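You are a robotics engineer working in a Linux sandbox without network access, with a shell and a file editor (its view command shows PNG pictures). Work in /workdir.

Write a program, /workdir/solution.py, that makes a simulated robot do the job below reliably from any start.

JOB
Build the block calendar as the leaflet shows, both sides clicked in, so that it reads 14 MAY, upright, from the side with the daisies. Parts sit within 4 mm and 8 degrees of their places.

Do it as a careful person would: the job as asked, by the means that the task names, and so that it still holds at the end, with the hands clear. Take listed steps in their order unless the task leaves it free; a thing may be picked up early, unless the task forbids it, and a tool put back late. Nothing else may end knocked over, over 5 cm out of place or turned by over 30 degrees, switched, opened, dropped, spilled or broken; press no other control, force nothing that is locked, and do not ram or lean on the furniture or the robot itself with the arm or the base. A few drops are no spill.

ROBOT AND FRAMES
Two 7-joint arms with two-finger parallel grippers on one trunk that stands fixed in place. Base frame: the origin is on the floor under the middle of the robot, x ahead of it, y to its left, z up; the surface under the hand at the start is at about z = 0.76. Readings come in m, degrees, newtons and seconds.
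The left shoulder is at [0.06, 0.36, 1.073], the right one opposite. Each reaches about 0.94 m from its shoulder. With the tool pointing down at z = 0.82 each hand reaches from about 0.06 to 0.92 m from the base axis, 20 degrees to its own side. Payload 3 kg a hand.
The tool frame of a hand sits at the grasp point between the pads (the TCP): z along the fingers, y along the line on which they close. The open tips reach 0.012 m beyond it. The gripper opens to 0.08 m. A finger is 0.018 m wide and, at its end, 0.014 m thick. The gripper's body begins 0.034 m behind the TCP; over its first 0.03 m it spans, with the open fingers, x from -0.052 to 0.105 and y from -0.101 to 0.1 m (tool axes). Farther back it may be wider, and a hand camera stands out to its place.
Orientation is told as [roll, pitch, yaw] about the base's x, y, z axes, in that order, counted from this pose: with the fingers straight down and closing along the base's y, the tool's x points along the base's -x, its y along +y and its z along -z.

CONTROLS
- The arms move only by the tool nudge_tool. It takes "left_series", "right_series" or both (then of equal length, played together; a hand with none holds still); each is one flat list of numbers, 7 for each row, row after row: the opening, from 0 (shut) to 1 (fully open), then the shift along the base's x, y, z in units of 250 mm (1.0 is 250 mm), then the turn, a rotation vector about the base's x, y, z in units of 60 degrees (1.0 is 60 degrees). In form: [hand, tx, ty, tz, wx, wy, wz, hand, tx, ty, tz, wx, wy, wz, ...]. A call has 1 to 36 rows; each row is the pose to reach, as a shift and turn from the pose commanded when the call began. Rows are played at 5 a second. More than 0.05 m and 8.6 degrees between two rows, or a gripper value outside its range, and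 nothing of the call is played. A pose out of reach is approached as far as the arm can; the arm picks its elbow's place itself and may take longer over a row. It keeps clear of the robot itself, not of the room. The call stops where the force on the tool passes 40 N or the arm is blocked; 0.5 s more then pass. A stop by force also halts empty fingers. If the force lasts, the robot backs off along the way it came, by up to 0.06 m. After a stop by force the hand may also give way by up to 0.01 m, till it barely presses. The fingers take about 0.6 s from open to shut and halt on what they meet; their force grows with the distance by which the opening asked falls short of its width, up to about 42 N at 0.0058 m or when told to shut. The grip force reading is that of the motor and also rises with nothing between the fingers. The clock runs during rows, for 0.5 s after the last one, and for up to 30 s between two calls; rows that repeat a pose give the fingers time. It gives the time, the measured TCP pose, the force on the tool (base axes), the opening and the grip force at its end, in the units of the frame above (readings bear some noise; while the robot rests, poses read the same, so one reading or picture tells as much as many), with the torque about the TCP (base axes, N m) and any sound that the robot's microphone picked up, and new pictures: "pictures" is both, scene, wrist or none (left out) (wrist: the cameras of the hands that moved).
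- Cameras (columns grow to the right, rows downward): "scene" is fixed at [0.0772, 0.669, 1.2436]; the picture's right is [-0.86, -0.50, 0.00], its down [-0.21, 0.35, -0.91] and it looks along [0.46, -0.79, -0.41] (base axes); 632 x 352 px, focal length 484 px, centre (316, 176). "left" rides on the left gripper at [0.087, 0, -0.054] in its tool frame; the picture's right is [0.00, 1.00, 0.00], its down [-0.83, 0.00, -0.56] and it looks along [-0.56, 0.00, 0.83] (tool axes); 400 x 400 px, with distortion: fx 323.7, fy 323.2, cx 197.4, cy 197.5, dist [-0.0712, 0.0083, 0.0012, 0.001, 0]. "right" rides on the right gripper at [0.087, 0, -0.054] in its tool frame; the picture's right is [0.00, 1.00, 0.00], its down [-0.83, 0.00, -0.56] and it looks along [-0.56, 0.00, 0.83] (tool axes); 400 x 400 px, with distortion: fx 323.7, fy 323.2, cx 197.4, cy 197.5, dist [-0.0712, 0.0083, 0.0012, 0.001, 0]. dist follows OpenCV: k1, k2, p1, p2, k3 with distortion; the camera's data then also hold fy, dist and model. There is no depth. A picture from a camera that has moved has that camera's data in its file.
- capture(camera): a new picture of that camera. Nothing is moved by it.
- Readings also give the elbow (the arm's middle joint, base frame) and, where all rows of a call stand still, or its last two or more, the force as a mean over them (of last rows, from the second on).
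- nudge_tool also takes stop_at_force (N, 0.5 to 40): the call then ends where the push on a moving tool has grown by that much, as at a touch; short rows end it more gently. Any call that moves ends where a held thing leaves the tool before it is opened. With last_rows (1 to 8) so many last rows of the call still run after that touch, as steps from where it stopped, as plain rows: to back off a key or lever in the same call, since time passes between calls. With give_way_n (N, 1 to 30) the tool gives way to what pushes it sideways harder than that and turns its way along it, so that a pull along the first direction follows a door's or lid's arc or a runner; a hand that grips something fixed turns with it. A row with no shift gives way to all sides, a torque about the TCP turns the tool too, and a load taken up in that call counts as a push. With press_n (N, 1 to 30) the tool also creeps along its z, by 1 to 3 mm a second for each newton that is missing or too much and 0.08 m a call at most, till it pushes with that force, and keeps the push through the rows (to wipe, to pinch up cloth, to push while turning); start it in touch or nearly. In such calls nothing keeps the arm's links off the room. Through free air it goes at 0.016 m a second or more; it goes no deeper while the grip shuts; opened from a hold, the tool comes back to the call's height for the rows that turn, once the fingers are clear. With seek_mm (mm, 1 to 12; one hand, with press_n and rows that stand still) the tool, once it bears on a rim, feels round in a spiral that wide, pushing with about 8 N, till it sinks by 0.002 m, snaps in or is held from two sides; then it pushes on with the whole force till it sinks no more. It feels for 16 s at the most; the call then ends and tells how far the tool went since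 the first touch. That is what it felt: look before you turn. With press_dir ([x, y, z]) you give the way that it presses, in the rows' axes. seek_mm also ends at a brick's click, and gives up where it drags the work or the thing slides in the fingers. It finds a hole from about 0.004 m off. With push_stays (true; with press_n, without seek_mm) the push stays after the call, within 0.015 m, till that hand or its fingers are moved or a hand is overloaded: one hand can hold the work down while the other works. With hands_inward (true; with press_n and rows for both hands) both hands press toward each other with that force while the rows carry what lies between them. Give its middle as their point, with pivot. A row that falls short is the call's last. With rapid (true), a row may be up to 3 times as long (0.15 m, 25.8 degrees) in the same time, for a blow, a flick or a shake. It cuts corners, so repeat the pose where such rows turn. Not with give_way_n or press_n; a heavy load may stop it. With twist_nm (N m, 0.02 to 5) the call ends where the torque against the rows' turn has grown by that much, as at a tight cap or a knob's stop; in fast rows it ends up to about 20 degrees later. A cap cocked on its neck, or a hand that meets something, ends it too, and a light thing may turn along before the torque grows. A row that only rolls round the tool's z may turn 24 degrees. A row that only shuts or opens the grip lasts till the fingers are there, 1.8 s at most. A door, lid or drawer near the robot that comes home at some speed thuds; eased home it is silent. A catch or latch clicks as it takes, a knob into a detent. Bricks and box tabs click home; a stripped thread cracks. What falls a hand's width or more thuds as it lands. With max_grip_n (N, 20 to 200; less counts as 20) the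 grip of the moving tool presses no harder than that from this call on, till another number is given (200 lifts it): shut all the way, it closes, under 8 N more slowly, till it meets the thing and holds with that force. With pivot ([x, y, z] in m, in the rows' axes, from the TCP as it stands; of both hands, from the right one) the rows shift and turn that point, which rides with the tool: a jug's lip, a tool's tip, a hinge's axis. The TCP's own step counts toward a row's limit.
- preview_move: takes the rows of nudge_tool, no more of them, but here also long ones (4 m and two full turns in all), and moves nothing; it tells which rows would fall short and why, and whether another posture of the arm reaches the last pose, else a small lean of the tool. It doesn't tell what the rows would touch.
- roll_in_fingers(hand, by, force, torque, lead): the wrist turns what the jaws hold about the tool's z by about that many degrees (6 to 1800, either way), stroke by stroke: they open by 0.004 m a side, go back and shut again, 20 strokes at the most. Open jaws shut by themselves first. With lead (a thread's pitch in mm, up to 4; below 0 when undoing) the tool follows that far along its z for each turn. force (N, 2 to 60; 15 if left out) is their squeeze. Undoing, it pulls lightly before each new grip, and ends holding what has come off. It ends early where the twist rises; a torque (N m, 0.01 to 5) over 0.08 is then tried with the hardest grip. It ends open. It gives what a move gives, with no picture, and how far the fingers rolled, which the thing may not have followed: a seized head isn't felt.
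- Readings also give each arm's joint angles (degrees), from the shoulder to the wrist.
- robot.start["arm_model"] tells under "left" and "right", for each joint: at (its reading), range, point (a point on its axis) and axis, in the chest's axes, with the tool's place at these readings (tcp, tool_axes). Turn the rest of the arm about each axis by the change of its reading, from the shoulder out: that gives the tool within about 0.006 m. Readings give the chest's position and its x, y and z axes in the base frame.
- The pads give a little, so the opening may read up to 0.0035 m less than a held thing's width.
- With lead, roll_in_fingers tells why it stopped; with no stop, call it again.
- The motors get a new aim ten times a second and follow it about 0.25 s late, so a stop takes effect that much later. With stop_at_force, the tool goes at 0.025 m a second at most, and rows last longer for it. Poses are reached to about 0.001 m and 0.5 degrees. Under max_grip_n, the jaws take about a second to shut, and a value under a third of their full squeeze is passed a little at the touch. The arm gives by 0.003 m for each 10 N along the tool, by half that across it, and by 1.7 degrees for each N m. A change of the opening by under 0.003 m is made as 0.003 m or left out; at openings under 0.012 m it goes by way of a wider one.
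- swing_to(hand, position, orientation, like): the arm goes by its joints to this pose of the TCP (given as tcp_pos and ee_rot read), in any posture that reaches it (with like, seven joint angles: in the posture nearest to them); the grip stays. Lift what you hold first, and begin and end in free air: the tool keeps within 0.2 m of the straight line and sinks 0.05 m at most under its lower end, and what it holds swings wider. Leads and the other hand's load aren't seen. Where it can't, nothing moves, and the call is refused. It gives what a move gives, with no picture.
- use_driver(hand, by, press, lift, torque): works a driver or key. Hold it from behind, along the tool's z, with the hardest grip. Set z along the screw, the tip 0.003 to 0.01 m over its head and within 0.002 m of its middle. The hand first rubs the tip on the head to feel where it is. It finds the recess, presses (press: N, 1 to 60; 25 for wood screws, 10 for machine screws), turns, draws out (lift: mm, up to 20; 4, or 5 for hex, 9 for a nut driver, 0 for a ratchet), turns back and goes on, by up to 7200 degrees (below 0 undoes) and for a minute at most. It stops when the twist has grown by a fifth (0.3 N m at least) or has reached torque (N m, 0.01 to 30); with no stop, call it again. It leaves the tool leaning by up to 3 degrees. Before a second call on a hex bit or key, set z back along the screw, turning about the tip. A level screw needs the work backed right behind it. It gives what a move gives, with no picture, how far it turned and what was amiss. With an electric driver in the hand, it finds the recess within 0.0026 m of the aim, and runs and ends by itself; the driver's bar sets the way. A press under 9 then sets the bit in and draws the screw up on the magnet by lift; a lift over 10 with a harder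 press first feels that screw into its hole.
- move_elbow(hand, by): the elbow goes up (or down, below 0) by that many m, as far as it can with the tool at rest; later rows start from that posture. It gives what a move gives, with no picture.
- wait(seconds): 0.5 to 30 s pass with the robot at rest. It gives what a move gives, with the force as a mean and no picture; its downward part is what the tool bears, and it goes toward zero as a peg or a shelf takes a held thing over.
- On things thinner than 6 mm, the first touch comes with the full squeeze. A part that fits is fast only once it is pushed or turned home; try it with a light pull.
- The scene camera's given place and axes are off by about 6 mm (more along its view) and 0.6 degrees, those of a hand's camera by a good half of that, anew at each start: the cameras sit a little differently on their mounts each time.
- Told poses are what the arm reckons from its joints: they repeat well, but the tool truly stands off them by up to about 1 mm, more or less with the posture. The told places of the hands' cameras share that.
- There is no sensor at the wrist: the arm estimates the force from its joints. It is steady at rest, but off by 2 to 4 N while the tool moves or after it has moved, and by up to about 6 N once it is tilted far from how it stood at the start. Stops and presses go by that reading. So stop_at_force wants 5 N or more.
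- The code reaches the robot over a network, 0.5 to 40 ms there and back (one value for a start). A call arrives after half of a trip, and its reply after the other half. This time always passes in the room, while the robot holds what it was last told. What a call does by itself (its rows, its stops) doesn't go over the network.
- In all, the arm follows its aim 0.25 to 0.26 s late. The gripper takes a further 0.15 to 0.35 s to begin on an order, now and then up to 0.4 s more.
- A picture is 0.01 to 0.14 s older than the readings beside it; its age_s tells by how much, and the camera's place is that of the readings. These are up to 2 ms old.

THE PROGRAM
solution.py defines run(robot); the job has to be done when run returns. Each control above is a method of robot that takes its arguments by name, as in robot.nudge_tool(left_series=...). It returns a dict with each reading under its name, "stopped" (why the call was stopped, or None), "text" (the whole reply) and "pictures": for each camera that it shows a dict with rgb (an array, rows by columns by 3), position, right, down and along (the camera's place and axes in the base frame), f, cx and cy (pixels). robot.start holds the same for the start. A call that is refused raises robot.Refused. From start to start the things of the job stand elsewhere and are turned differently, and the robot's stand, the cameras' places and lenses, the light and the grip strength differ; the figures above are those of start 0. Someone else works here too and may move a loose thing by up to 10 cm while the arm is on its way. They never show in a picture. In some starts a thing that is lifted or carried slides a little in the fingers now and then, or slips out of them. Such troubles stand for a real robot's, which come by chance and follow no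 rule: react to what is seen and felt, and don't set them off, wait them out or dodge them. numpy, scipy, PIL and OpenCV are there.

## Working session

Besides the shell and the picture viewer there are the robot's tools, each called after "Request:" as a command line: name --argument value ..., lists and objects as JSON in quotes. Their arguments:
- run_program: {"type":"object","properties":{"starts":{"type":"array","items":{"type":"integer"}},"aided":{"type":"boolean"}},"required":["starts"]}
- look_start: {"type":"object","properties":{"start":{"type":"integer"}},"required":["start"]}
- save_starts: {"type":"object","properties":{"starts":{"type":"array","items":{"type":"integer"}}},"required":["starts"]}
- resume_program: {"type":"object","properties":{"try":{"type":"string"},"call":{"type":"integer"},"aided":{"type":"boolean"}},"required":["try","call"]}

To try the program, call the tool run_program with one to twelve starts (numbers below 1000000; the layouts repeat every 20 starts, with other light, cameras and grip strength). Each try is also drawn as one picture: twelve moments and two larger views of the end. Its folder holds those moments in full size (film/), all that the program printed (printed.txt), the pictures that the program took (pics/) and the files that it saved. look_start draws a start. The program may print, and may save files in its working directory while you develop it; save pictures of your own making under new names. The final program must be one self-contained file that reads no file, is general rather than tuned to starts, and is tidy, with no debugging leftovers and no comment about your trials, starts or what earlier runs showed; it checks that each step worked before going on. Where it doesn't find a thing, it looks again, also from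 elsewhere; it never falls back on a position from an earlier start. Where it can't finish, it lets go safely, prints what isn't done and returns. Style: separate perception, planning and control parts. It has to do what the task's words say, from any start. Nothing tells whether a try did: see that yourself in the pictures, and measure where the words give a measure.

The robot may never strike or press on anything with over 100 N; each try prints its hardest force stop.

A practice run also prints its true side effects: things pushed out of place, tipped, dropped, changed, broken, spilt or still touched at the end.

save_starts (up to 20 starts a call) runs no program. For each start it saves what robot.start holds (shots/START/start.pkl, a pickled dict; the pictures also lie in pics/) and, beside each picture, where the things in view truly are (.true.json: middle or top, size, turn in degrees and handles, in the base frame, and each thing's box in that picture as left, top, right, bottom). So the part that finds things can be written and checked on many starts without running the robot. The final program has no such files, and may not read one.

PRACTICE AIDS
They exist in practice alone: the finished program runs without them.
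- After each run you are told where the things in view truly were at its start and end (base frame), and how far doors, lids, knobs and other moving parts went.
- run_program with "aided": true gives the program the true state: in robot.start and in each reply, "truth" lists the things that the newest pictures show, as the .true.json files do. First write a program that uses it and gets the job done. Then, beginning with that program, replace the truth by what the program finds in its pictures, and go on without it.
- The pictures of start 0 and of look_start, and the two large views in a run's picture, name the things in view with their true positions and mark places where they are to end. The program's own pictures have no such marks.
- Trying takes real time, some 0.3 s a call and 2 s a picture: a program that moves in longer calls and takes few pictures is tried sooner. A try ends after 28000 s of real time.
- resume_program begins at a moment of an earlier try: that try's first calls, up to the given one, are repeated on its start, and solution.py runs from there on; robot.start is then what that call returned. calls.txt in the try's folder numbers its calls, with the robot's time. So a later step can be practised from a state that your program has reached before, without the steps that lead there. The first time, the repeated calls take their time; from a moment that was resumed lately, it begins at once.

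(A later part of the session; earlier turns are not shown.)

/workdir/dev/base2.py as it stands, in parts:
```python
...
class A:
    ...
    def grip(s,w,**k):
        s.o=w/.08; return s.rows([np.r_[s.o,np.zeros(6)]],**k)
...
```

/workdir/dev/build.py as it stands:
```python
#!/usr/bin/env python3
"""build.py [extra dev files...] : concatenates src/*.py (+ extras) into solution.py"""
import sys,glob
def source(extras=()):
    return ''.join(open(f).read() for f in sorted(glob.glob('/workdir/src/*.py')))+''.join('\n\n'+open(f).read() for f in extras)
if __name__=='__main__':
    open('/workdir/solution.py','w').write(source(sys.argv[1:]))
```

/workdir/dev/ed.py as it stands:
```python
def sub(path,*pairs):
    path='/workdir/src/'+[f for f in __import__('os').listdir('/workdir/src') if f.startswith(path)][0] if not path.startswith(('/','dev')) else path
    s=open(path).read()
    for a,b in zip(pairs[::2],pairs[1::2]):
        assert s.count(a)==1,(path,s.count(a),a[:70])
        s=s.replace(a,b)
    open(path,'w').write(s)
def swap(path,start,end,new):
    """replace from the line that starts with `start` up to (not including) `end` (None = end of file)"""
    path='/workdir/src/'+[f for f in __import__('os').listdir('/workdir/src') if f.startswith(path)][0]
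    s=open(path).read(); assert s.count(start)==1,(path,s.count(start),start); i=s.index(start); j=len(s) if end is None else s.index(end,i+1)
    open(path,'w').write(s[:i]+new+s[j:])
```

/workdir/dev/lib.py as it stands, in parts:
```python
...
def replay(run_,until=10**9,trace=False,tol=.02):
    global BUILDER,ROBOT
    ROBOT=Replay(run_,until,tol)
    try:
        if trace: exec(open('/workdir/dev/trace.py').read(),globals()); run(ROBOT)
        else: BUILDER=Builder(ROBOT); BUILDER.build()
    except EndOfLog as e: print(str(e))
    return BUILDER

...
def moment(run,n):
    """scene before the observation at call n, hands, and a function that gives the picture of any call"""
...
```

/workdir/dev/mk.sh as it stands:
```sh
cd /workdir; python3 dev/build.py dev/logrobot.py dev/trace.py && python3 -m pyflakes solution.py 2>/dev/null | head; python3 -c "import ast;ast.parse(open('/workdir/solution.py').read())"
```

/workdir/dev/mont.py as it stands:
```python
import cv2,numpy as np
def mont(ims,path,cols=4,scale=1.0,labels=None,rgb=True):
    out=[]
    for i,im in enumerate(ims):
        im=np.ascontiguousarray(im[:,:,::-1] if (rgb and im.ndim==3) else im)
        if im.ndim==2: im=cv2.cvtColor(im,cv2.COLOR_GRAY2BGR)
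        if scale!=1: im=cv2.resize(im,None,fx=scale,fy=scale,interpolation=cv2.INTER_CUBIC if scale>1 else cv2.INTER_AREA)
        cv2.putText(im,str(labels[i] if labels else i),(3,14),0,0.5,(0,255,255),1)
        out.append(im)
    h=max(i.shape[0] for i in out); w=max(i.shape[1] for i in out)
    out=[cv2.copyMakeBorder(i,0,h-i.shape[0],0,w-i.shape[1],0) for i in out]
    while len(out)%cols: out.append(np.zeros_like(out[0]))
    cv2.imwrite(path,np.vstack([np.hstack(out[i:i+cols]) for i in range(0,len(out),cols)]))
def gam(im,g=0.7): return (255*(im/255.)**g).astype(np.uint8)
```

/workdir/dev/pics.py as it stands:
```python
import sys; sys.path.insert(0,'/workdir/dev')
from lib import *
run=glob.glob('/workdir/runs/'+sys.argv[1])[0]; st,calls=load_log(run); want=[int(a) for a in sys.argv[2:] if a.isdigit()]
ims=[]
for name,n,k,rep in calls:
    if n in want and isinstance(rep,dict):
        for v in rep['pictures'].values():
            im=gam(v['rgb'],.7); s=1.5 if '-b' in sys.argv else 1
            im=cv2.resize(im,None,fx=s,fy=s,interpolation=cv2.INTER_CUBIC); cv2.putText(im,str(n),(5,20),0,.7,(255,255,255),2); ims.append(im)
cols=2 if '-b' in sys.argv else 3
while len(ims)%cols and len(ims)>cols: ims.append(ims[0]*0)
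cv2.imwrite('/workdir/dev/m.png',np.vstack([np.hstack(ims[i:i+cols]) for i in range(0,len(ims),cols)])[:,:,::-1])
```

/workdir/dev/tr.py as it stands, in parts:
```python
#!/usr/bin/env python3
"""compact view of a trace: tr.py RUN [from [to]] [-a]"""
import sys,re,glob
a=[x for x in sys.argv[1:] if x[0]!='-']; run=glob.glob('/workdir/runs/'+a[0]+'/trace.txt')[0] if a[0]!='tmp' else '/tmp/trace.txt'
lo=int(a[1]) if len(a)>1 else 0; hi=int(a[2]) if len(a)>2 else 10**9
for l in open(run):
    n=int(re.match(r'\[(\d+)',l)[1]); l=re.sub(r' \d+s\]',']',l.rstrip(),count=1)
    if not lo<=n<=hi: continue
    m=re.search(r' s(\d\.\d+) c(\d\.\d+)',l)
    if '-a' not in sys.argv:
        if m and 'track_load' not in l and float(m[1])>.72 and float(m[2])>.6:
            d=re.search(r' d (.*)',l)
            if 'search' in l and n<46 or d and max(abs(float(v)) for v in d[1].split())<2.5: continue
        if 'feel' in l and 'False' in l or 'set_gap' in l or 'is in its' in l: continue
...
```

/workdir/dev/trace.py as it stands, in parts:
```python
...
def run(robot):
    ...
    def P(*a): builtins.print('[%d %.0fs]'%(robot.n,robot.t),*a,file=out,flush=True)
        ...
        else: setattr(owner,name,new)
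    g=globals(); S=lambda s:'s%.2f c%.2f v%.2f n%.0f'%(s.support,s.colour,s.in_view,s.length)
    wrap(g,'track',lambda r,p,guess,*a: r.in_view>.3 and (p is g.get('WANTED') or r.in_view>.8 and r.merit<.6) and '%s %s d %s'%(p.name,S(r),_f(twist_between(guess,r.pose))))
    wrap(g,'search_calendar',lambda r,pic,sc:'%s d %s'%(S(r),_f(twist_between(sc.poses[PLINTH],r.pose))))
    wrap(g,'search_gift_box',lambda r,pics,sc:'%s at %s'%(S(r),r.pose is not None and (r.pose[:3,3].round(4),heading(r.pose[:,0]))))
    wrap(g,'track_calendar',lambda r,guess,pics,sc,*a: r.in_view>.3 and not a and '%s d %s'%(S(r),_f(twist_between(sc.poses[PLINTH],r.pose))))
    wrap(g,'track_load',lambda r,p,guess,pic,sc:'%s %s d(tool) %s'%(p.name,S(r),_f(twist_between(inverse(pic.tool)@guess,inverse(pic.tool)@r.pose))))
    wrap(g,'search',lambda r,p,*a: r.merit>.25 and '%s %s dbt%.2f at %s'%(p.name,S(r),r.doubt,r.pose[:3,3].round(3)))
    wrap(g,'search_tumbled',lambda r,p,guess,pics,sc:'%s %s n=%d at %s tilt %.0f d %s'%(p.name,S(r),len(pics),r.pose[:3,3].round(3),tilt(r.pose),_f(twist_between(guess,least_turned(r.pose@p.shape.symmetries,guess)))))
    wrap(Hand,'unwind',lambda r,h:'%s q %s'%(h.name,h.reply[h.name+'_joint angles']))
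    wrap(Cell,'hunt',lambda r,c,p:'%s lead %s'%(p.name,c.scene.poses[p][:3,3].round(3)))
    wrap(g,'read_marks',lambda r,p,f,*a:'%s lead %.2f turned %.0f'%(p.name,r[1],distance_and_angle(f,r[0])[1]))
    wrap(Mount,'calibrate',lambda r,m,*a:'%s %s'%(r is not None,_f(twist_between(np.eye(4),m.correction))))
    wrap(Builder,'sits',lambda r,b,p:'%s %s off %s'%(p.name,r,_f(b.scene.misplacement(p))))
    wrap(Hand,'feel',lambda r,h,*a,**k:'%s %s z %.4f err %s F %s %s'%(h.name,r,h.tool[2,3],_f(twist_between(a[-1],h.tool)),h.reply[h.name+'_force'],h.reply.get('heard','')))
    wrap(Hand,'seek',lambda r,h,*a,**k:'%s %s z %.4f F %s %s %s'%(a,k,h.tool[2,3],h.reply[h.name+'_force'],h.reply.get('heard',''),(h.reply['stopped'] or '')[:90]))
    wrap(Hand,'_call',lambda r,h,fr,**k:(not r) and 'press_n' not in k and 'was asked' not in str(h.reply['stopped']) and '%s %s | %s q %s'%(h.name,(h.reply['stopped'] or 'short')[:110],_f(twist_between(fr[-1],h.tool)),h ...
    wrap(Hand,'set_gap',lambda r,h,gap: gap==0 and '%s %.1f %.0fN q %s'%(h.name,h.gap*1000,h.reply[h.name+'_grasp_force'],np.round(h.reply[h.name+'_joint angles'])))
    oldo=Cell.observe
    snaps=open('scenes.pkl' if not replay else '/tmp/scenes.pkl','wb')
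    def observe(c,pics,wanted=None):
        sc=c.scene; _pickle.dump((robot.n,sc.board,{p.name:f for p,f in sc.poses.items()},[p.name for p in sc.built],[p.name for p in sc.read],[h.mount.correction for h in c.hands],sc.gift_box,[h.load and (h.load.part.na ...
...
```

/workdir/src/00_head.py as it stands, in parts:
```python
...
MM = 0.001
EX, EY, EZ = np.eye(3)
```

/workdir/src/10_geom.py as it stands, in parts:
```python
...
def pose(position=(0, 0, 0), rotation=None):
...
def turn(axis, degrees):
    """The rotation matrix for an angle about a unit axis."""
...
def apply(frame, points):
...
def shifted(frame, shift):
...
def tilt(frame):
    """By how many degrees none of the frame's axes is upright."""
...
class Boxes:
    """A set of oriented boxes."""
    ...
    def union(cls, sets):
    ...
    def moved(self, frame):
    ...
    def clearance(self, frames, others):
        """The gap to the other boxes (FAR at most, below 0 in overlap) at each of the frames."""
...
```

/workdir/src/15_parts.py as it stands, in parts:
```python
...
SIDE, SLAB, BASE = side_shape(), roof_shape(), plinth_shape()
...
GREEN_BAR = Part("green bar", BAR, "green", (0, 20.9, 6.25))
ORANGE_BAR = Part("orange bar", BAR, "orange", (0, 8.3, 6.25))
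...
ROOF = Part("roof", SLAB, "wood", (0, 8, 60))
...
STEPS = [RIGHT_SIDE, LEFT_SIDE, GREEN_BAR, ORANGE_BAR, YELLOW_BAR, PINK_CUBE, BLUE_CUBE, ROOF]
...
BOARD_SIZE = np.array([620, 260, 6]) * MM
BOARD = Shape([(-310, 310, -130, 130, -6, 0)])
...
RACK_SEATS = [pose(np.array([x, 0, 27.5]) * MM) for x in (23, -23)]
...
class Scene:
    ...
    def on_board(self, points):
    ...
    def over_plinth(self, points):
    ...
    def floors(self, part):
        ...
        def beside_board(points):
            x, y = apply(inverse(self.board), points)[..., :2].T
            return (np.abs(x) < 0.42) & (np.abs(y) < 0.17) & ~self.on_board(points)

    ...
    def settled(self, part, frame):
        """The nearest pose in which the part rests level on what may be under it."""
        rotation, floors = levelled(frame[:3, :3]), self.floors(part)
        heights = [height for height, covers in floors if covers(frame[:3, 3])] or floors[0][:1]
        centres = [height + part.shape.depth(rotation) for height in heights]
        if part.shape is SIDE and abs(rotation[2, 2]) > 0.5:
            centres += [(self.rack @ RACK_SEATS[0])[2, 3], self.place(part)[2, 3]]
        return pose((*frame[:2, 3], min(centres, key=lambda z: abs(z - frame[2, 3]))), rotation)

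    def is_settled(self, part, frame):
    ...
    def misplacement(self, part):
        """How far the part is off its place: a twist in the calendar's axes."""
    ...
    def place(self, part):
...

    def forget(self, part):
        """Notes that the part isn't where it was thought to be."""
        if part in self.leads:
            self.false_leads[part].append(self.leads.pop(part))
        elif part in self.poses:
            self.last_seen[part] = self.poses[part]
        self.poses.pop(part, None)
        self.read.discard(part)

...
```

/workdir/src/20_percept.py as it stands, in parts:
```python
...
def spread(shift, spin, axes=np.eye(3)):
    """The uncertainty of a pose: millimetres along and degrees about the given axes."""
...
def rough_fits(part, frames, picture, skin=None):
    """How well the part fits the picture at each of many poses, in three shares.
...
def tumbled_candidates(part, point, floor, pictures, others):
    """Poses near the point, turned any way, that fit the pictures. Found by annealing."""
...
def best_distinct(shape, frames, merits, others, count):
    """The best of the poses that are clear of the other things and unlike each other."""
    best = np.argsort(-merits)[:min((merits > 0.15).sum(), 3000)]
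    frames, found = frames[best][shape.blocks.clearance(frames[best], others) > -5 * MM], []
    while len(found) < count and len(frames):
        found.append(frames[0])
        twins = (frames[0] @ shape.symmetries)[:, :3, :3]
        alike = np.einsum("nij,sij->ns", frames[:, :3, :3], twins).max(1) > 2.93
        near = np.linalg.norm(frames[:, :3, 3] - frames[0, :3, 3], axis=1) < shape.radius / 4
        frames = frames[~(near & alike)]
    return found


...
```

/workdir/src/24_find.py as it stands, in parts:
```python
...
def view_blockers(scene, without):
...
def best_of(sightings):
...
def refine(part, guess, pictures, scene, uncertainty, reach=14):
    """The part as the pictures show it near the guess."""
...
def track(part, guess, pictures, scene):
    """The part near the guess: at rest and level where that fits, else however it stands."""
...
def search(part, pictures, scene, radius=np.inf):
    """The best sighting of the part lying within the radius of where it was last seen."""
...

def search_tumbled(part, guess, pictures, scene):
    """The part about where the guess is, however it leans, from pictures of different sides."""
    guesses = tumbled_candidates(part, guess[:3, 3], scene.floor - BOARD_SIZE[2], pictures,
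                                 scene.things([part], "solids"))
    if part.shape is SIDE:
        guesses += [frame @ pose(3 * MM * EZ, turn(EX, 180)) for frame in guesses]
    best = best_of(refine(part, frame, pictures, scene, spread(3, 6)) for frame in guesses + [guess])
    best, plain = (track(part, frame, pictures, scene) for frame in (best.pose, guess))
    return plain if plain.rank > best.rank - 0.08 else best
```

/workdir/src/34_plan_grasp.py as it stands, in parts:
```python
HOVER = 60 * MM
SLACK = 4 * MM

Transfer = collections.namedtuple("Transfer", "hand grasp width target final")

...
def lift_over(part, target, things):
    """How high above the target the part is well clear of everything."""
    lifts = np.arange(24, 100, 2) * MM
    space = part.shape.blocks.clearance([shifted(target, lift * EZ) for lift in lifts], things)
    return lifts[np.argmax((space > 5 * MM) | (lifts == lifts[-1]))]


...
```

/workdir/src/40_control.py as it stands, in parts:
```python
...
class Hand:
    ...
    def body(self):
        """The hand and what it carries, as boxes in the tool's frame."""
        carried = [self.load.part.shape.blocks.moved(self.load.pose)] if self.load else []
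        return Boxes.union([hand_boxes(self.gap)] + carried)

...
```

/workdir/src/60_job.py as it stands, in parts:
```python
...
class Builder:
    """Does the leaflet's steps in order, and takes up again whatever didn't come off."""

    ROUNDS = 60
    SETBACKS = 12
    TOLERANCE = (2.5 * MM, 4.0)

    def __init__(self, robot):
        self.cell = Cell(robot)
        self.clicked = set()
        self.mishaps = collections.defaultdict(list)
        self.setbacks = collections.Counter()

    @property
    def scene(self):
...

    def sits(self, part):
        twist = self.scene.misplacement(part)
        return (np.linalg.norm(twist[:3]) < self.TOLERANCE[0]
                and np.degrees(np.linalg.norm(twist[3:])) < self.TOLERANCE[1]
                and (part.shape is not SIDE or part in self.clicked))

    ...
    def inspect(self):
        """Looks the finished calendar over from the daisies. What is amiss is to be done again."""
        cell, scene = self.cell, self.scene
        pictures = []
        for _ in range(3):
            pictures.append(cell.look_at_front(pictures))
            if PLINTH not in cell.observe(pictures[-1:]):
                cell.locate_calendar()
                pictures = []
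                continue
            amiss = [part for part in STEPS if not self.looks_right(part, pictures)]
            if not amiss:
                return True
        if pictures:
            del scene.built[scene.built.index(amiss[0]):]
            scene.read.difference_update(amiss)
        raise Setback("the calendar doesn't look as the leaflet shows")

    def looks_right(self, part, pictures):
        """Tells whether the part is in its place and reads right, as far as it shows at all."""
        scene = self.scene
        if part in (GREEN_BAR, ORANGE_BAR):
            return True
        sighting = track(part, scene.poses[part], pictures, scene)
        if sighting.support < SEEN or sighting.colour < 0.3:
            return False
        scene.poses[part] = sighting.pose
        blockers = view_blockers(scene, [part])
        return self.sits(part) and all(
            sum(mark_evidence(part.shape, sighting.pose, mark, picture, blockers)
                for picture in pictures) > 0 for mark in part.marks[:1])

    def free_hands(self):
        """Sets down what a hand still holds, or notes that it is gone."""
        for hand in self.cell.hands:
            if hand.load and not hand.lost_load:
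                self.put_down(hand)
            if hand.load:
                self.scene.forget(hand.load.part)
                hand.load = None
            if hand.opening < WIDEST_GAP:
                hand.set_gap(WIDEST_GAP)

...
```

View /workdir/dev/m.png

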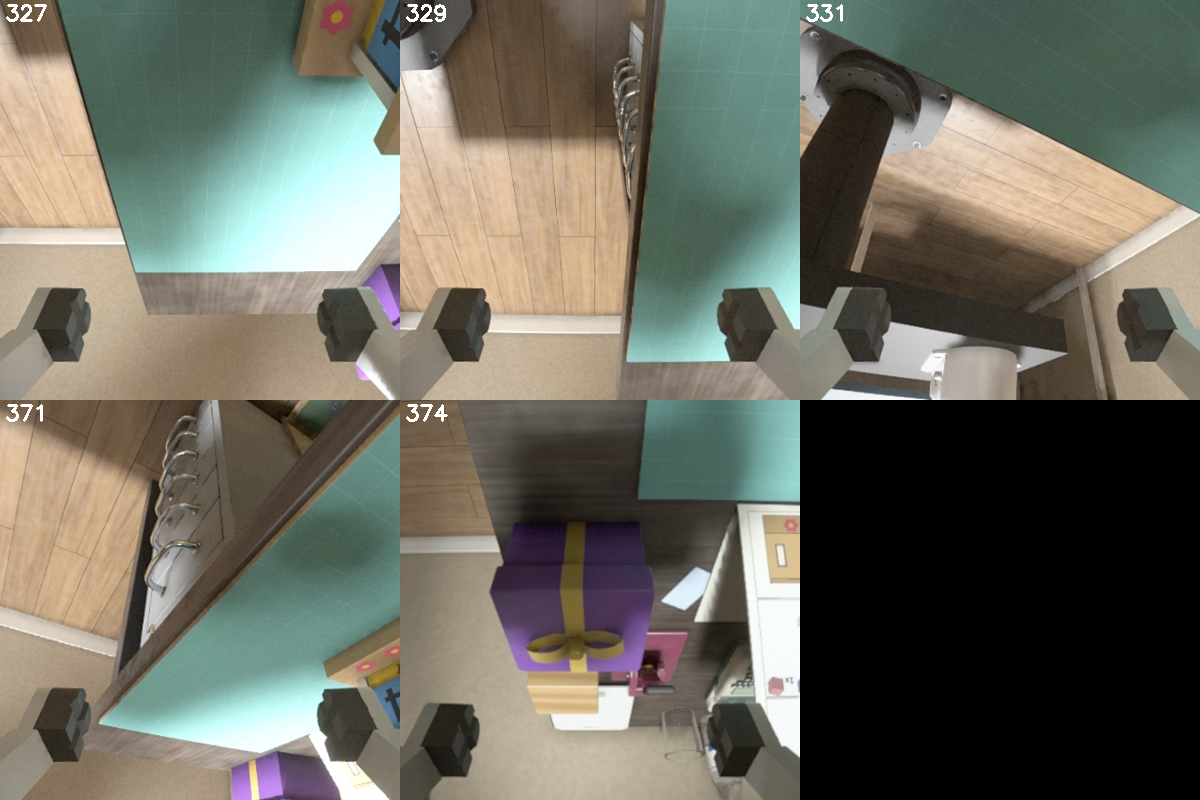

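```bash
cd /workdir; cat > /tmp/e8.py <<'EOF'
exec(open('/workdir/dev/ed.py').read())
sub('15_','(np.abs(x) < 0.42) & (np.abs(y) < 0.17) & ~self.on_board(points)','(np.abs(x) < 0.41) & (y > -0.13) & (y < 0.17) & ~self.on_board(points)',
'''            centres += [(self.rack @ RACK_SEATS[0])[2, 3], self.place(part)[2, 3]]
''','''            seat = self.place(part) if self.over_plinth(frame[:3, 3]) else self.rack @ RACK_SEATS[0]
            centres.append(seat[2, 3])
''')
sub('20_','shape.blocks.clearance(frames[best], others)','shape.solids.clearance(frames[best], others)')
swap('24_','def search_tumbled(',None,'''def search_tumbled(part, guess, pictures, scene):
    """The part about where the guess is, however it leans, from pictures of different sides."""
    others = Boxes.union([view_blockers(scene, [part]), BOARD.blocks.moved(scene.board)])

    def judged(sighting):
        gaps = part.shape.solids.clearance(sighting.pose, view_blockers(scene, [part]))[0]
        corners = apply(sighting.pose, part.shape.corners)
        propped = (gaps < 3 * MM or scene.is_settled(part, sighting.pose)
                   or 0 < scene.on_board(corners).mean() < 1)
        spilt = np.mean([rough_fits(part, sighting.pose[None], picture)[1] for picture in pictures])
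        sighting.doubt = 0.2 * spilt + 0.25 * (gaps < -3 * MM or not propped)
        return sighting

    guesses = tumbled_candidates(part, guess[:3, 3], scene.floor - BOARD_SIZE[2], pictures, others)
    if part.shape is SIDE:
        guesses += [frame @ pose(3 * MM * EZ, turn(EX, 180)) for frame in guesses]
    best = best_of(judged(refine(part, frame, pictures, scene, spread(3, 6)))
                   for frame in guesses + [guess])
    best, plain = (judged(track(part, frame, pictures, scene)) for frame in (best.pose, guess))
    return plain if plain.rank > best.rank - 0.08 else best
''')
sub('60_','''            if hand.load:
                self.scene.forget(hand.load.part)
                hand.load = None
''','''            if hand.load:
                self.scene.drop(hand.load.part, hand.tool @ hand.load.pose)
                hand.load = None
''','''            del scene.built[scene.built.index(amiss[0]):]
''','''            scene.built = [part for part in scene.built if part in (GREEN_BAR, ORANGE_BAR)
                           or STEPS.index(part) < STEPS.index(amiss[0])]
''','''    def sits(self, part):
        twist = self.scene.misplacement(part)
        return (np.linalg.norm(twist[:3]) < self.TOLERANCE[0]
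                and np.degrees(np.linalg.norm(twist[3:])) < self.TOLERANCE[1]
''','''    def sits(self, part, distance=2.5 * MM, angle=4.0):
        twist = self.scene.misplacement(part)
        return (np.linalg.norm(twist[:3]) < distance
                and np.degrees(np.linalg.norm(twist[3:])) < angle
''','''    TOLERANCE = (2.5 * MM, 4.0)
''','','return self.sits(part) and all(','return self.sits(part, 3.5 * MM, 6.0) and all(')
sub('15_','''    def forget(self, part):''','''    def drop(self, part, frame):
        """Notes that the part has fallen from there; it is first looked for right below."""
        self.poses[part] = self.settled(part, frame)
        self.read.discard(part)

    def forget(self, part):''')
sub('dev/trace.py',"lambda r,b,p:'%s %s off %s'","lambda r,b,p,*a:'%s %s off %s'","'%s %s n=%d at %s tilt %.0f d %s'%(p.name,S(r),","'%s %s dbt%.2f n=%d at %s tilt %.0f d %s'%(p.name,S(r),r.doubt,")
EOF
python3 /tmp/e8.py; cat > /tmp/c7.py <<'EOF'
exec(open('/workdir/dev/lib.py').read())
S=lambda s:'s%.2f c%.2f v%.2f dbt%.2f m%.2f'%(s.support,s.colour,s.in_view,s.doubt,s.merit)+('' if s.pose is None else ' at %s tilt %.0f'%(s.pose[:3,3].round(4),tilt(s.pose)))
for n in (341,346,353,355,357,362,367,386):
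    try: sc,H,pic=moment('026_start7',n); p=pic(n)
    except IndexError: continue
    sc.poses.pop(ROOF,None); sc.last_seen[ROOF]=sc.place(ROOF)
    print(n,S(search(ROOF,[p],sc)))
sc,H,pic=moment('026_start7',357); P=[pic(n) for n in (353,355,357)]
for k in (2,3):
    t=time.time(); print(S(search_tumbled(ROOF,sc.poses[ROOF],P[:k],sc)),time.time()-t)
print(S(track(ROOF,sc.place(ROOF),P,sc)),[np.round(np.ravel(rough_fits(ROOF,sc.place(ROOF)[None],p)),2) for p in P])
EOF
python3 /tmp/c7.py; python3 dev/tr.py 026_start0 44 | grep -E "track_calendar|TRANSFER|feel|seek" | cut -c1-150
```

```text
341 s0.85 c0.92 v0.23 dbt0.04 m0.35 at [ 0.698 -0.061  0.841] tilt 1
353 s0.95 c0.87 v0.94 dbt0.05 m0.90 at [ 0.737 -0.037  0.84 ] tilt 0
355 s0.85 c0.93 v1.00 dbt0.05 m0.80 at [ 0.736 -0.038  0.84 ] tilt 0
357 s0.92 c0.89 v0.80 dbt0.06 m0.85 at [ 0.737 -0.038  0.84 ] tilt 1
362 s0.98 c0.91 v1.00 dbt0.04 m0.95 at [ 0.737 -0.037  0.841] tilt 0
367 s0.94 c0.88 v1.00 dbt0.06 m0.88 at [ 0.737 -0.038  0.84 ] tilt 0
386 s0.97 c0.85 v0.85 dbt0.01 m0.96 at [ 0.738 -0.037  0.84 ] tilt 0
s0.84 c0.90 v1.00 dbt0.04 m0.80 at [ 0.736 -0.038  0.841] tilt 0 0.9675605297088623
s0.88 c0.90 v1.00 dbt0.04 m0.84 at [ 0.736 -0.037  0.841] tilt 0 1.3581335544586182
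s0.88 c0.90 v1.00 dbt0.00 m0.88 at [ 0.736 -0.037  0.841] tilt 0 [array([0.85, 0.2 , 0.65], dtype=float32), array([0.93, 0.21, 0.73], dtype=float32), array([0.78, 0.25, 0.57], dtype=float32)]
[47] TRANSFER orange bar left w76 [0. 1. 9.] [ 0.646 -0.185  0.781] yaw 6 tilt 8 -> [0.503 0.209 0.781] yaw 30 tilt 8 False
[71] TRANSFER yellow bar right w76 [0. 0. 8.] [0.639 0.006 0.78 ] yaw 7 tilt 0 -> [0.464 0.129 0.78 ] yaw -30 tilt 0 False
[90] TRANSFER right side left w8 [ 0.  0. 26.] [0.615 0.136 0.833] yaw -0 tilt 0 -> [ 0.585 -0.084  0.835] yaw 0 tilt 0 True
[101] track_calendar s0.99 c0.58 v1.14 n68 d -1.1 0.2 -0.6 -0.0 0.1 0.3
[103] feel left True z 0.8351 err 0.1 -0.9 35.3 -0.1 -0.4 0.1 F [0.6, -0.6, 2.4] snap
[112] TRANSFER left side right w8 [ 0.  0. 26.] [0.615 0.182 0.833] yaw -0 tilt 0 -> [0.584 0.001 0.835] yaw 0 tilt 0 True
[123] track_calendar s0.62 c0.52 v1.19 n71 d -1.9 -0.4 -0.0 -0.0 0.0 -0.2
[125] track_calendar s0.57 c0.54 v1.22 n73 d -0.2 2.1 0.1 0.0 0.0 0.1
[127] track_calendar s0.60 c0.69 v1.15 n69 d -0.3 0.6 -0.7 0.0 -0.1 0.0
[131] feel right True z 0.8581 err 0.2 0.3 8.2 0.0 -0.1 0.2 F [0.0, 1.6, -0.5]
[132] feel right True z 0.8577 err -0.1 0.2 34.6 0.0 0.0 0.0 F [0.2, 1.8, -1.0]
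[133] feel right True z 0.8513 err 0.5 0.4 28.6 0.0 -0.1 -0.0 F [0.0, 1.1, 1.6]
[134] feel right True z 0.8502 err 0.0 -0.1 33.9 0.0 -0.1 0.0 F [-0.8, 0.2, 1.5] snap
[143] TRANSFER green bar right w12 [-1.  0.  9.] [ 0.472 -0.35   0.781] yaw 161 tilt 8 -> [ 0.551 -0.061  0.796] yaw 105 tilt 8 True
[155] feel right True z 0.7965 err -0.0 0.1 0.9 0.1 0.1 -0.1 F [0.0, 1.1, 0.7]
[176] TRANSFER orange bar right w12 [-1.  0.  9.] [0.504 0.207 0.781] yaw 119 tilt 8 -> [ 0.553 -0.063  0.797] yaw 106 tilt 8 True
[208] TRANSFER yellow bar left w12 [-1.  0.  9.] [0.466 0.129 0.781] yaw -120 tilt 8 -> [ 0.554 -0.063  0.797] yaw -104 tilt 8 True
[243] TRANSFER pink cube right w38 [ 0.  0. 11.] [0.485 0.021 0.796] yaw -16 tilt 8 -> [ 0.588 -0.042  0.824] yaw 92 tilt 8 True
[267] TRANSFER blue cube left w38 [-0.  0. 11.] [0.589 0.284 0.794] yaw 51 tilt 6 -> [ 0.589 -0.082  0.824] yaw -89 tilt 8 True
[272] TRANSFER blue cube left w38 [-0.  0. 11.] [0.543 0.35  0.79 ] yaw 44 tilt 8 -> [ 0.589 -0.082  0.824] yaw -89 tilt 8 True
[282] track_calendar s0.89 c0.58 v1.00 n60 d -0.4 0.1 0.0 -0.0 0.4 0.4
[290] track_calendar s0.92 c0.37 v1.02 n61 d 0.2 0.2 0.4 0.0 -0.3 0.1
[292] TRANSFER roof left w50 [ 0.  0. 10.] [ 0.462 -0.203  0.78 ] yaw -72 tilt 0 -> [ 0.588 -0.062  0.851] yaw -88 tilt 0 True
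[303] feel left True z 0.8610 err -0.4 -0.6 10.0 -0.3 -0.1 -0.0 F [1.5, -2.3, 0.0]
[304] seek () {} z 0.8505 F [0.8, -0.9, 0.3]  stopped in row 3 (left hand): it sank and bears again, or is held from two sides; the comm
```

```bash
cd /workdir; python3 dev/tr.py 026_start0 104 143 -a | cut -c1-150; python3 dev/pics.py 026_start0 123 125 127 129 130 140
```

```text
[110] track_calendar s0.92 c0.84 v0.96 n57 d 0.3 -0.8 0.6 0.1 -0.1 -0.1
[110] track right side s0.93 c0.74 v1.00 n13 d 0.0 0.3 0.5 -0.0 0.0 0.1
[110] sits right side True off -0.2 0.1 0.0 -0.0 -0.0 0.4
[110] >> The right side is in its place.
[112] track left side s0.80 c0.92 v0.87 n25 d 0.6 0.1 -0.0 -0.2 -0.0 -0.2
[112] search left side s0.49 c0.82 v0.85 n29 dbt0.07 at [0.601 0.158 0.781]
[112] sits left side False off -180.9 31.0 -2.4 0.0 -0.2 -0.3
[112] TRANSFER left side right w8 [ 0.  0. 26.] [0.615 0.182 0.833] yaw -0 tilt 0 -> [0.584 0.001 0.835] yaw 0 tilt 0 True
[115] track left side s0.89 c0.93 v0.87 n21 d 0.4 -0.2 0.0 0.2 -0.0 0.3
[118] feel right False z 0.8332 err -0.5 0.1 -0.0 -0.1 -0.2 -0.0 F [0.2, 1.0, 0.6]
[120] set_gap right 8.1 42N q [ 30.  63.  25.  60. -26.  62.  54.]
[123] track_load left side s0.97 c0.93 v0.94 n27 d(tool) 0.4 -0.6 14.7 -0.3 -0.0 -0.0
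[123] track_calendar s0.62 c0.52 v1.19 n71 d -1.9 -0.4 -0.0 -0.0 0.0 -0.2
[125] track_load left side s0.91 c0.93 v0.94 n27 d(tool) -0.2 -0.0 0.2 0.0 -0.0 -0.0
[125] track_calendar s0.57 c0.54 v1.22 n73 d -0.2 2.1 0.1 0.0 0.0 0.1
[127] track_calendar s0.60 c0.69 v1.15 n69 d -0.3 0.6 -0.7 0.0 -0.1 0.0
[127] search_calendar s0.94 c0.72 v1.35 n81 d -0.3 -19.0 -0.7 -0.1 -0.0 0.1
[128] track_calendar s0.93 c0.72 v1.35 n81 d 0.0 -0.0 0.1 -0.1 0.0 0.0
[130] track_load left side s0.88 c0.93 v0.94 n27 d(tool) 0.0 -0.1 0.0 0.2 0.0 -0.0
[130] track_calendar s0.96 c0.65 v1.20 n72 d 0.1 -0.0 0.6 0.2 0.0 -0.1
[131] feel right True z 0.8581 err 0.2 0.3 8.2 0.0 -0.1 0.2 F [0.0, 1.6, -0.5]
[132] feel right True z 0.8577 err -0.1 0.2 34.6 0.0 0.0 0.0 F [0.2, 1.8, -1.0]
[133] feel right True z 0.8513 err 0.5 0.4 28.6 0.0 -0.1 -0.0 F [0.0, 1.1, 1.6]
[134] feel right True z 0.8502 err 0.0 -0.1 33.9 0.0 -0.1 0.0 F [-0.8, 0.2, 1.5] snap
[141] track_calendar s0.95 c0.87 v0.89 n54 d 0.4 0.6 -0.5 -0.0 -0.0 0.0
[141] track left side s0.93 c0.93 v1.00 n20 d -0.6 -0.2 -0.6 -0.0 -0.1 0.0
[141] sits left side True off 0.0 -0.1 -0.0 0.1 -0.0 0.2
[141] >> The left side is in its place.
[143] track green bar s1.00 c1.00 v1.00 n20 d -0.2 0.1 -0.0 0.0 0.0 -0.1
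[143] sits green bar False off 288.9 -124.8 -15.8 0.0 0.0 70.9
[143] TRANSFER green bar right w12 [-1.  0.  9.] [ 0.472 -0.35   0.781] yaw 161 tilt 8 -> [ 0.551 -0.061  0.796] yaw 105 tilt 8 True
```

View /workdir/dev/m.png

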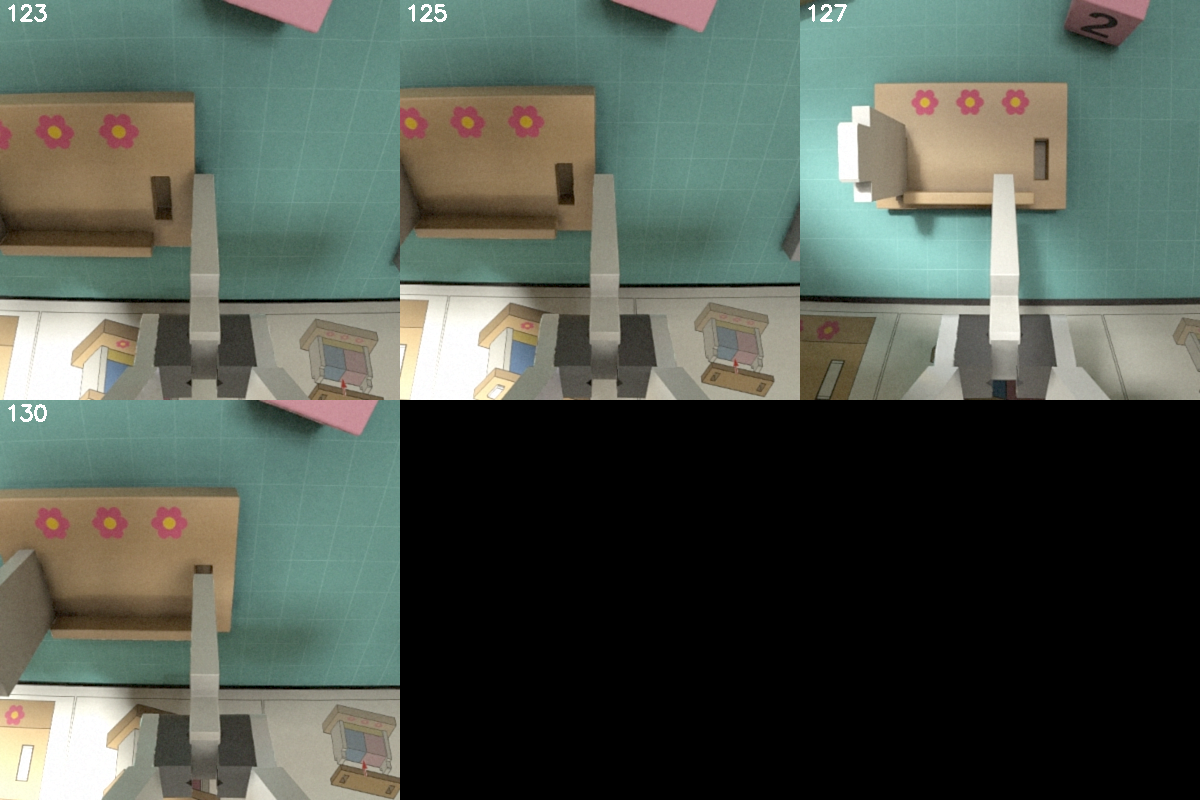

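```bash
cd /workdir; cat > /tmp/e9.py <<'EOF'
exec(open('/workdir/dev/ed.py').read())
sub('34_','''SLACK = 4 * MM
''','''SLACK = 4 * MM
SAG = 16 * MM
''','''    """How high above the target the part is well clear of everything."""''','''    """How high above the target the part is clear of everything, even if it sags in the grip."""''',
'return lifts[np.argmax((space > 5 * MM) | (lifts == lifts[-1]))]','return lifts[np.argmax((space > 5 * MM) | (lifts == lifts[-1]))] + SAG')
sub('40_','''        """The hand and what it carries, as boxes in the tool's frame."""
        carried = [self.load.part.shape.blocks.moved(self.load.pose)] if self.load else []
''','''        """The hand and what it carries, with room for that to sag, in the tool's frame."""
        carried = [self.load.part.shape.blocks.moved(shifted(self.load.pose, -sag * self.aim[2, :3]))
                   for sag in (0, SAG)] if self.load else []
''')
EOF
python3 /tmp/e9.py; sh dev/mk.sh
```

```text
(no output)
```

Request:
run_program --starts '[9,11,14,15,16,17]' --aided true

```text
start 9: the program ran to its end; ended at 693 s after 352 calls; force stops 0; side effects: none; picture: runs/027_start9/film.png
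truly, at the start (base frame, m): green month bar middle [0.702, -0.273, 0.772], turned -150.0 degrees; orange month bar middle [0.744, -0.129, 0.772], turned 80.0 degrees; yellow month bar middle [0.613, -0.211, 0.772], turned -72.0 degrees; pink date cube middle [0.589, -0.098, 0.785], turned -3.0 degrees; blue date cube middle [0.7, 0.259, 0.785], turned 96.0 degrees; calendar roof middle [0.674, -0.174, 0.771], turned 89.0 degrees; calendar side middle [0.715, 0.183, 0.809], turned -90.0 degrees; calendar side middle [0.715, 0.137, 0.809], turned -90.0 degrees; calendar plinth middle [0.677, -0.04, 0.78], turned -90.0 degrees; teal work board middle [0.645, -0.04, 0.77], turned -90.0 degrees; box lid middle [0.87, -0.41, 0.857], turned -90.0 degrees; gift box middle [0.87, -0.41, 0.808], turned -90.0 degrees; calendar leaflet middle [0.876, -0.041, 0.893], turned -90.0 degrees; blue card offcut middle [0.91, -0.271, 0.76], turned -28.0 degrees
truly, at the end (base frame, m): yellow month bar middle [0.685, -0.049, 0.788], turned -85.0 degrees; pink date cube middle [0.696, -0.028, 0.813], turned -85.0 degrees; blue date cube middle [0.7, -0.066, 0.813], turned -85.0 degrees; calendar roof middle [0.697, -0.047, 0.842], turned 95.0 degrees; calendar side middle [0.693, -0.005, 0.811], turned -85.0 degrees; calendar side middle [0.7, -0.09, 0.811], turned -85.0 degrees
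truly, parts that move: lemon print bag clip lever turns from 0 (shut) to 20 (open) degrees: -0 at the start, -0 to -0 on the way, -0 at the end; embosser lever turns from -22 (shut) to 2 (open) degrees: -22 at the start, -22 to -22 on the way, -22 at the end; grey floral bag clip lever turns from 0 (shut) to 20 (open) degrees: -0 at the start, -0 to -0 on the way, -0 at the end; top right drawer cabinet drawer slides from 0 (shut) to 315 (open) mm: 0 at the start, 0 to 0 on the way, 0 at the end
[79] Trying again: the left side slipped out of the fingers.
[183] Trying again: the orange bar slipped out of the fingers.
[241] Trying again: the yellow bar isn't where it was.
[287] Trying again: the blue cube slipped out of the fingers.
[351] The calendar is built and reads 14 MAY.

start 11: the program ran to its end; ended at 675 s after 351 calls; force stops 0; side effects: none; picture: runs/027_start11/film.png
truly, at the start (base frame, m): green month bar middle [0.489, -0.289, 0.772], turned 38.0 degrees; orange month bar middle [0.595, -0.246, 0.772], turned -105.0 degrees; yellow month bar middle [0.555, -0.178, 0.772], turned -168.0 degrees; pink date cube middle [0.544, 0.237, 0.785], turned 60.0 degrees; blue date cube middle [0.466, 0.07, 0.785], turned 126.0 degrees; calendar roof middle [0.47, -0.09, 0.771], turned -90.0 degrees; calendar side middle [0.615, 0.183, 0.809], turned -90.0 degrees; calendar side middle [0.615, 0.137, 0.809], turned -90.0 degrees; calendar leaflet middle [0.776, -0.041, 0.893], turned -90.0 degrees; long marker cap middle [0.771, 0.282, 0.775], turned 83.0 degrees; white pencil middle [0.825, 0.287, 0.774], turned 83.0 degrees; lilac crystal pen middle [0.805, 0.298, 0.774], turned 85.0 degrees; black twin marker middle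 [0.836, 0.274, 0.775], turned 83.0 degrees; beaded pen middle [0.855, 0.258, 0.775], turned 85.0 degrees; flower sticky note pad middle [0.884, 0.212, 0.772], turned -90.0 degrees; biscuit clip lever middle [0.904, 0.211, 0.786], turned to -0.0 degrees (shut 0.0, open 16.0)
truly, at the end (base frame, m): yellow month bar middle [0.575, -0.036, 0.788], turned -91.0 degrees; pink date cube middle [0.587, -0.016, 0.813], turned -90.0 degrees; blue date cube middle [0.588, -0.054, 0.813], turned -90.0 degrees; calendar roof middle [0.586, -0.035, 0.842], turned -90.0 degrees; calendar side middle [0.587, 0.007, 0.811], turned -90.0 degrees; calendar side middle [0.586, -0.079, 0.811], turned -90.0 degrees; box lid middle [0.77, -0.41, 0.857], turned -90.0 degrees; gift box middle [0.77, -0.41, 0.808], turned -90.0 degrees
truly, parts that move: biscuit clip lever turns from 0 (shut) to 16 (open) degrees: -0 at the start, -0 to -0 on the way, -0 at the end; lemon print bag clip lever turns from 0 (shut) to 20 (open) degrees: -0 at the start, -0 to -0 on the way, -0 at the end; label maker print key slides from 0 (shut) to 2 (open) mm: -0 at the start, -0 to -0 on the way, -0 at the end; label maker space key slides from 0 (shut) to 2 (open) mm: -0 at the start, -0 to -0 on the way, -0 at the end; label maker delete key slides from 0 (shut) to 2 (open) mm: -0 at the start, -0 to -0 on the way, -0 at the end; grey floral bag clip lever turns from 0 (shut) to 20 (open) degrees: -0 at the start, -0 to -0 on the way, -0 at the end; correction tape supply reel turns from 0 (shut) to 360 (open) degrees: -0 at the start, -0 to -0 on the way, -0 at the end; crystal pen top turns from 0 (shut) to 180 (open) degrees: -0 at the start, -0 to -0 on the way, -0 at the end
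[212] Trying again: the yellow bar isn't where it was.
[238] Trying again: the pink cube slipped out of the fingers.
[293] Trying again: the roof slipped out of the fingers.
[318] Trying again: the calendar isn't seen well enough.
[350] The calendar is built and reads 14 MAY.

start 14: the program ran to its end; ended at 504 s after 255 calls; force stops 0; side effects: none; picture: runs/027_start14/film.png
truly, at the start (base frame, m): green month bar middle [0.615, -0.264, 0.772], turned 175.0 degrees; orange month bar middle [0.608, -0.145, 0.772], turned 32.0 degrees; yellow month bar middle [0.505, -0.277, 0.772], turned -140.0 degrees; pink date cube middle [0.461, 0.279, 0.785], turned 161.0 degrees; blue date cube middle [0.582, 0.12, 0.785], turned 81.0 degrees; calendar roof middle [0.478, -0.079, 0.771], turned 68.0 degrees; calendar side middle [0.615, 0.233, 0.809], turned -90.0 degrees; calendar side middle [0.615, 0.187, 0.809], turned -90.0 degrees; calendar plinth middle [0.577, 0.01, 0.78], turned -90.0 degrees; teal work board middle [0.545, 0.01, 0.77], turned -90.0 degrees; box lid middle [0.77, -0.36, 0.857], turned -90.0 degrees; calendar leaflet middle [0.776, 0.009, 0.893], turned -90.0 degrees; gift box middle [0.77, -0.36, 0.808], turned -90.0 degrees; lilac crystal pen middle [0.805, 0.348, 0.774], turned 85.0 degrees; white pencil middle [0.825, 0.337, 0.774], turned 83.0 degrees; blue card offcut middle [0.81, -0.22, 0.76], turned -28.0 degrees
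truly, at the end (base frame, m): yellow month bar middle [0.582, 0.006, 0.788], turned -89.0 degrees; pink date cube middle [0.594, 0.026, 0.813], turned -89.0 degrees; blue date cube middle [0.595, -0.012, 0.813], turned -90.0 degrees; calendar roof middle [0.594, 0.007, 0.842], turned 91.0 degrees; calendar side middle [0.593, 0.049, 0.811], turned -89.0 degrees; calendar side middle [0.594, -0.036, 0.811], turned -89.0 degrees; floral pocket mirror middle [0.741, 0.555, 0.765], turned -130.0 degrees; box lid middle [0.77, -0.36, 0.857], turned -90.0 degrees
truly, parts that move: lemon print bag clip lever turns from 0 (shut) to 20 (open) degrees: -0 at the start, -0 to -0 on the way, -0 at the end; label maker power key slides from 0 (shut) to 2 (open) mm: -0 at the start, -0 to -0 on the way, -0 at the end; label maker print key slides from 0 (shut) to 2 (open) mm: -0 at the start, -0 to -0 on the way, -0 at the end; label maker space key slides from 0 (shut) to 2 (open) mm: -0 at the start, -0 to -0 on the way, -0 at the end; top right drawer cabinet drawer slides from 0 (shut) to 315 (open) mm: 0 at the start, 0 to 0 on the way, 0 at the end; biscuit clip lever turns from 0 (shut) to 16 (open) degrees: -0 at the start, -0 to -0 on the way, -0 at the end; rainbow pocket notebook cover turns from 0 (shut) to 175 (open) degrees: -0 at the start, -0 to -0 on the way, -0 at the end; embosser lever turns from -22 (shut) to 2 (open) degrees: -22 at the start, -22 to -22 on the way, -22 at the end
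[254] The calendar is built and reads 14 MAY.

start 15: the program ran to its end; ended at 578 s after 303 calls; force stops 0; side effects: none; picture: runs/027_start15/film.png
truly, at the start (base frame, m): green month bar middle [0.533, -0.161, 0.772], turned 61.0 degrees; orange month bar middle [0.545, -0.03, 0.772], turned 18.0 degrees; yellow month bar middle [0.418, 0.025, 0.772], turned -93.0 degrees; pink date cube middle [0.562, 0.266, 0.785], turned 90.0 degrees; blue date cube middle [0.475, 0.252, 0.785], turned 122.0 degrees; calendar roof middle [0.47, 0.06, 0.771], turned -90.0 degrees; calendar side middle [0.615, 0.333, 0.809], turned -90.0 degrees; calendar side middle [0.615, 0.287, 0.809], turned -90.0 degrees; long marker cap middle [0.771, 0.432, 0.775], turned 83.0 degrees; box lid middle [0.77, -0.26, 0.857], turned -90.0 degrees; calendar leaflet middle [0.776, 0.109, 0.893], turned -90.0 degrees; calendar plinth middle [0.577, 0.11, 0.78], turned -90.0 degrees; lilac crystal pen middle [0.805, 0.448, 0.774], turned 85.0 degrees; white pencil middle [0.825, 0.437, 0.774], turned 83.0 degrees; teal work board middle [0.545, 0.11, 0.77], turned -90.0 degrees; black twin marker middle [0.836, 0.424, 0.775], turned 83.0 degrees
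truly, at the end (base frame, m): yellow month bar middle [0.58, 0.114, 0.788], turned -91.0 degrees; pink date cube middle [0.594, 0.133, 0.813], turned -91.0 degrees; blue date cube middle [0.593, 0.095, 0.813], turned -91.0 degrees; calendar roof middle [0.592, 0.113, 0.842], turned -91.0 degrees; calendar side middle [0.593, 0.156, 0.811], turned -91.0 degrees; calendar side middle [0.591, 0.071, 0.811], turned -91.0 degrees; grey floral bag clip lever middle [0.77, 0.568, 0.781], turned to -0.0 degrees (shut 0.0, open 20.0); lemon print bag clip lever middle [0.778, 0.532, 0.781], turned to -0.0 degrees (shut 0.0, open 20.0)
truly, parts that move: embosser lever turns from -22 (shut) to 2 (open) degrees: -22 at the start, -22 to -22 on the way, -22 at the end; lemon print bag clip lever turns from 0 (shut) to 20 (open) degrees: -0 at the start, -0 to -0 on the way, -0 at the end; label maker print key slides from 0 (shut) to 2 (open) mm: -0 at the start, -0 to -0 on the way, -0 at the end; top right drawer cabinet drawer slides from 0 (shut) to 315 (open) mm: 0 at the start, 0 to 0 on the way, 0 at the end; grey floral bag clip lever turns from 0 (shut) to 20 (open) degrees: -0 at the start, -0 to -0 on the way, -0 at the end; second right drawer cabinet drawer slides from 0 (shut) to 315 (open) mm: 0 at the start, 0 to 0 on the way, 0 at the end
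[101] Trying again: the fingers didn't close on the green bar.
[302] The calendar is built and reads 14 MAY.

start 16: the program ran to its end; ended at 500 s after 257 calls; force stops 0; side effects: none; picture: runs/027_start16/film.png
truly, at the start (base frame, m): green month bar middle [0.447, -0.179, 0.772], turned -81.0 degrees; orange month bar middle [0.512, 0.017, 0.772], turned 100.0 degrees; yellow month bar middle [0.579, -0.195, 0.772], turned 135.0 degrees; pink date cube middle [0.557, 0.392, 0.785], turned -43.0 degrees; blue date cube middle [0.585, -0.01, 0.785], turned 130.0 degrees; calendar roof middle [0.47, 0.134, 0.771], turned -127.0 degrees; calendar side middle [0.615, 0.333, 0.809], turned -90.0 degrees; calendar side middle [0.615, 0.287, 0.809], turned -90.0 degrees; box lid middle [0.77, -0.26, 0.857], turned -90.0 degrees; gift box middle [0.77, -0.26, 0.808], turned -90.0 degrees; calendar plinth middle [0.577, 0.11, 0.78], turned -90.0 degrees; teal work board middle [0.545, 0.11, 0.77], turned -90.0 degrees; blue card offcut middle [0.81, -0.12, 0.76], turned -28.0 degrees; calendar leaflet middle [0.776, 0.109, 0.893], turned -90.0 degrees; embosser lever middle [0.94, -0.16, 0.822], turned to -22.0 degrees (shut -22.0, open 2.0)
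truly, at the end (base frame, m): green month bar middle [0.605, 0.104, 0.788], turned -89.0 degrees; orange month bar middle [0.592, 0.104, 0.788], turned 91.0 degrees; yellow month bar middle [0.58, 0.103, 0.788], turned -89.0 degrees; pink date cube middle [0.592, 0.122, 0.813], turned -89.0 degrees; blue date cube middle [0.592, 0.084, 0.813], turned -89.0 degrees; calendar roof middle [0.592, 0.103, 0.842], turned -89.0 degrees; calendar side middle [0.591, 0.146, 0.811], turned -89.0 degrees; calendar side middle [0.592, 0.061, 0.811], turned -89.0 degrees
truly, parts that move: embosser lever turns from -22 (shut) to 2 (open) degrees: -22 at the start, -22 to -22 on the way, -22 at the end; lemon print bag clip lever turns from 0 (shut) to 20 (open) degrees: -0 at the start, -0 to -0 on the way, -0 at the end; biscuit clip lever turns from 0 (shut) to 16 (open) degrees: -0 at the start, -0 to -0 on the way, -0 at the end; top right drawer cabinet drawer slides from 0 (shut) to 315 (open) mm: 0 at the start, 0 to 0 on the way, 0 at the end; second right drawer cabinet drawer slides from 0 (shut) to 315 (open) mm: 0 at the start, 0 to 0 on the way, 0 at the end; third right drawer cabinet drawer slides from 0 (shut) to 315 (open) mm: 0 at the start, 0 to 0 on the way, 0 at the end
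[256] The calendar is built and reads 14 MAY.

start 17: the program ran to its end; ended at 549 s after 282 calls; force stops 0; side effects: none; picture: runs/027_start17/film.png
truly, at the start (base frame, m): green month bar middle [0.463, -0.151, 0.772], turned -116.0 degrees; orange month bar middle [0.614, -0.03, 0.772], turned 46.0 degrees; yellow month bar middle [0.612, -0.196, 0.772], turned -162.0 degrees; pink date cube middle [0.442, 0.254, 0.785], turned -12.0 degrees; blue date cube middle [0.462, 0.366, 0.785], turned 40.0 degrees; calendar roof middle [0.47, 0.06, 0.771], turned -90.0 degrees; calendar side middle [0.615, 0.333, 0.809], turned -90.0 degrees; calendar side middle [0.615, 0.287, 0.809], turned -90.0 degrees; box lid middle [0.77, -0.26, 0.857], turned -90.0 degrees; gift box middle [0.77, -0.26, 0.808], turned -90.0 degrees; blue card offcut middle [0.81, -0.12, 0.76], turned -28.0 degrees; calendar plinth middle [0.577, 0.11, 0.78], turned -90.0 degrees; calendar leaflet middle [0.776, 0.109, 0.893], turned -90.0 degrees; teal work board middle [0.545, 0.11, 0.77], turned -90.0 degrees; embosser lever middle [0.94, -0.16, 0.822], turned to -22.0 degrees (shut -22.0, open 2.0); long marker cap middle [0.771, 0.432, 0.775], turned 83.0 degrees
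truly, at the end (base frame, m): yellow month bar middle [0.578, 0.109, 0.788], turned -90.0 degrees; pink date cube middle [0.591, 0.129, 0.813], turned -90.0 degrees; blue date cube middle [0.589, 0.091, 0.813], turned -90.0 degrees; calendar roof middle [0.59, 0.11, 0.842], turned -90.0 degrees; calendar side middle [0.59, 0.152, 0.811], turned -90.0 degrees; calendar side middle [0.59, 0.067, 0.811], turned -90.0 degrees; lemon print bag clip lever middle [0.778, 0.532, 0.781], turned to -0.0 degrees (shut 0.0, open 20.0)
truly, parts that move: embosser lever turns from -22 (shut) to 2 (open) degrees: -22 at the start, -22 to -22 on the way, -22 at the end; lemon print bag clip lever turns from 0 (shut) to 20 (open) degrees: -0 at the start, -0 to -0 on the way, -0 at the end; biscuit clip lever turns from 0 (shut) to 16 (open) degrees: -0 at the start, -0 to -0 on the way, -0 at the end; top right drawer cabinet drawer slides from 0 (shut) to 315 (open) mm: 0 at the start, 0 to 0 on the way, 0 at the end; second right drawer cabinet drawer slides from 0 (shut) to 315 (open) mm: 0 at the start, 0 to 0 on the way, 0 at the end; third right drawer cabinet drawer slides from 0 (shut) to 315 (open) mm: 0 at the start, 0 to 0 on the way, 0 at the end
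[246] Trying again: the calendar isn't seen well enough.
[281] The calendar is built and reads 14 MAY.
```

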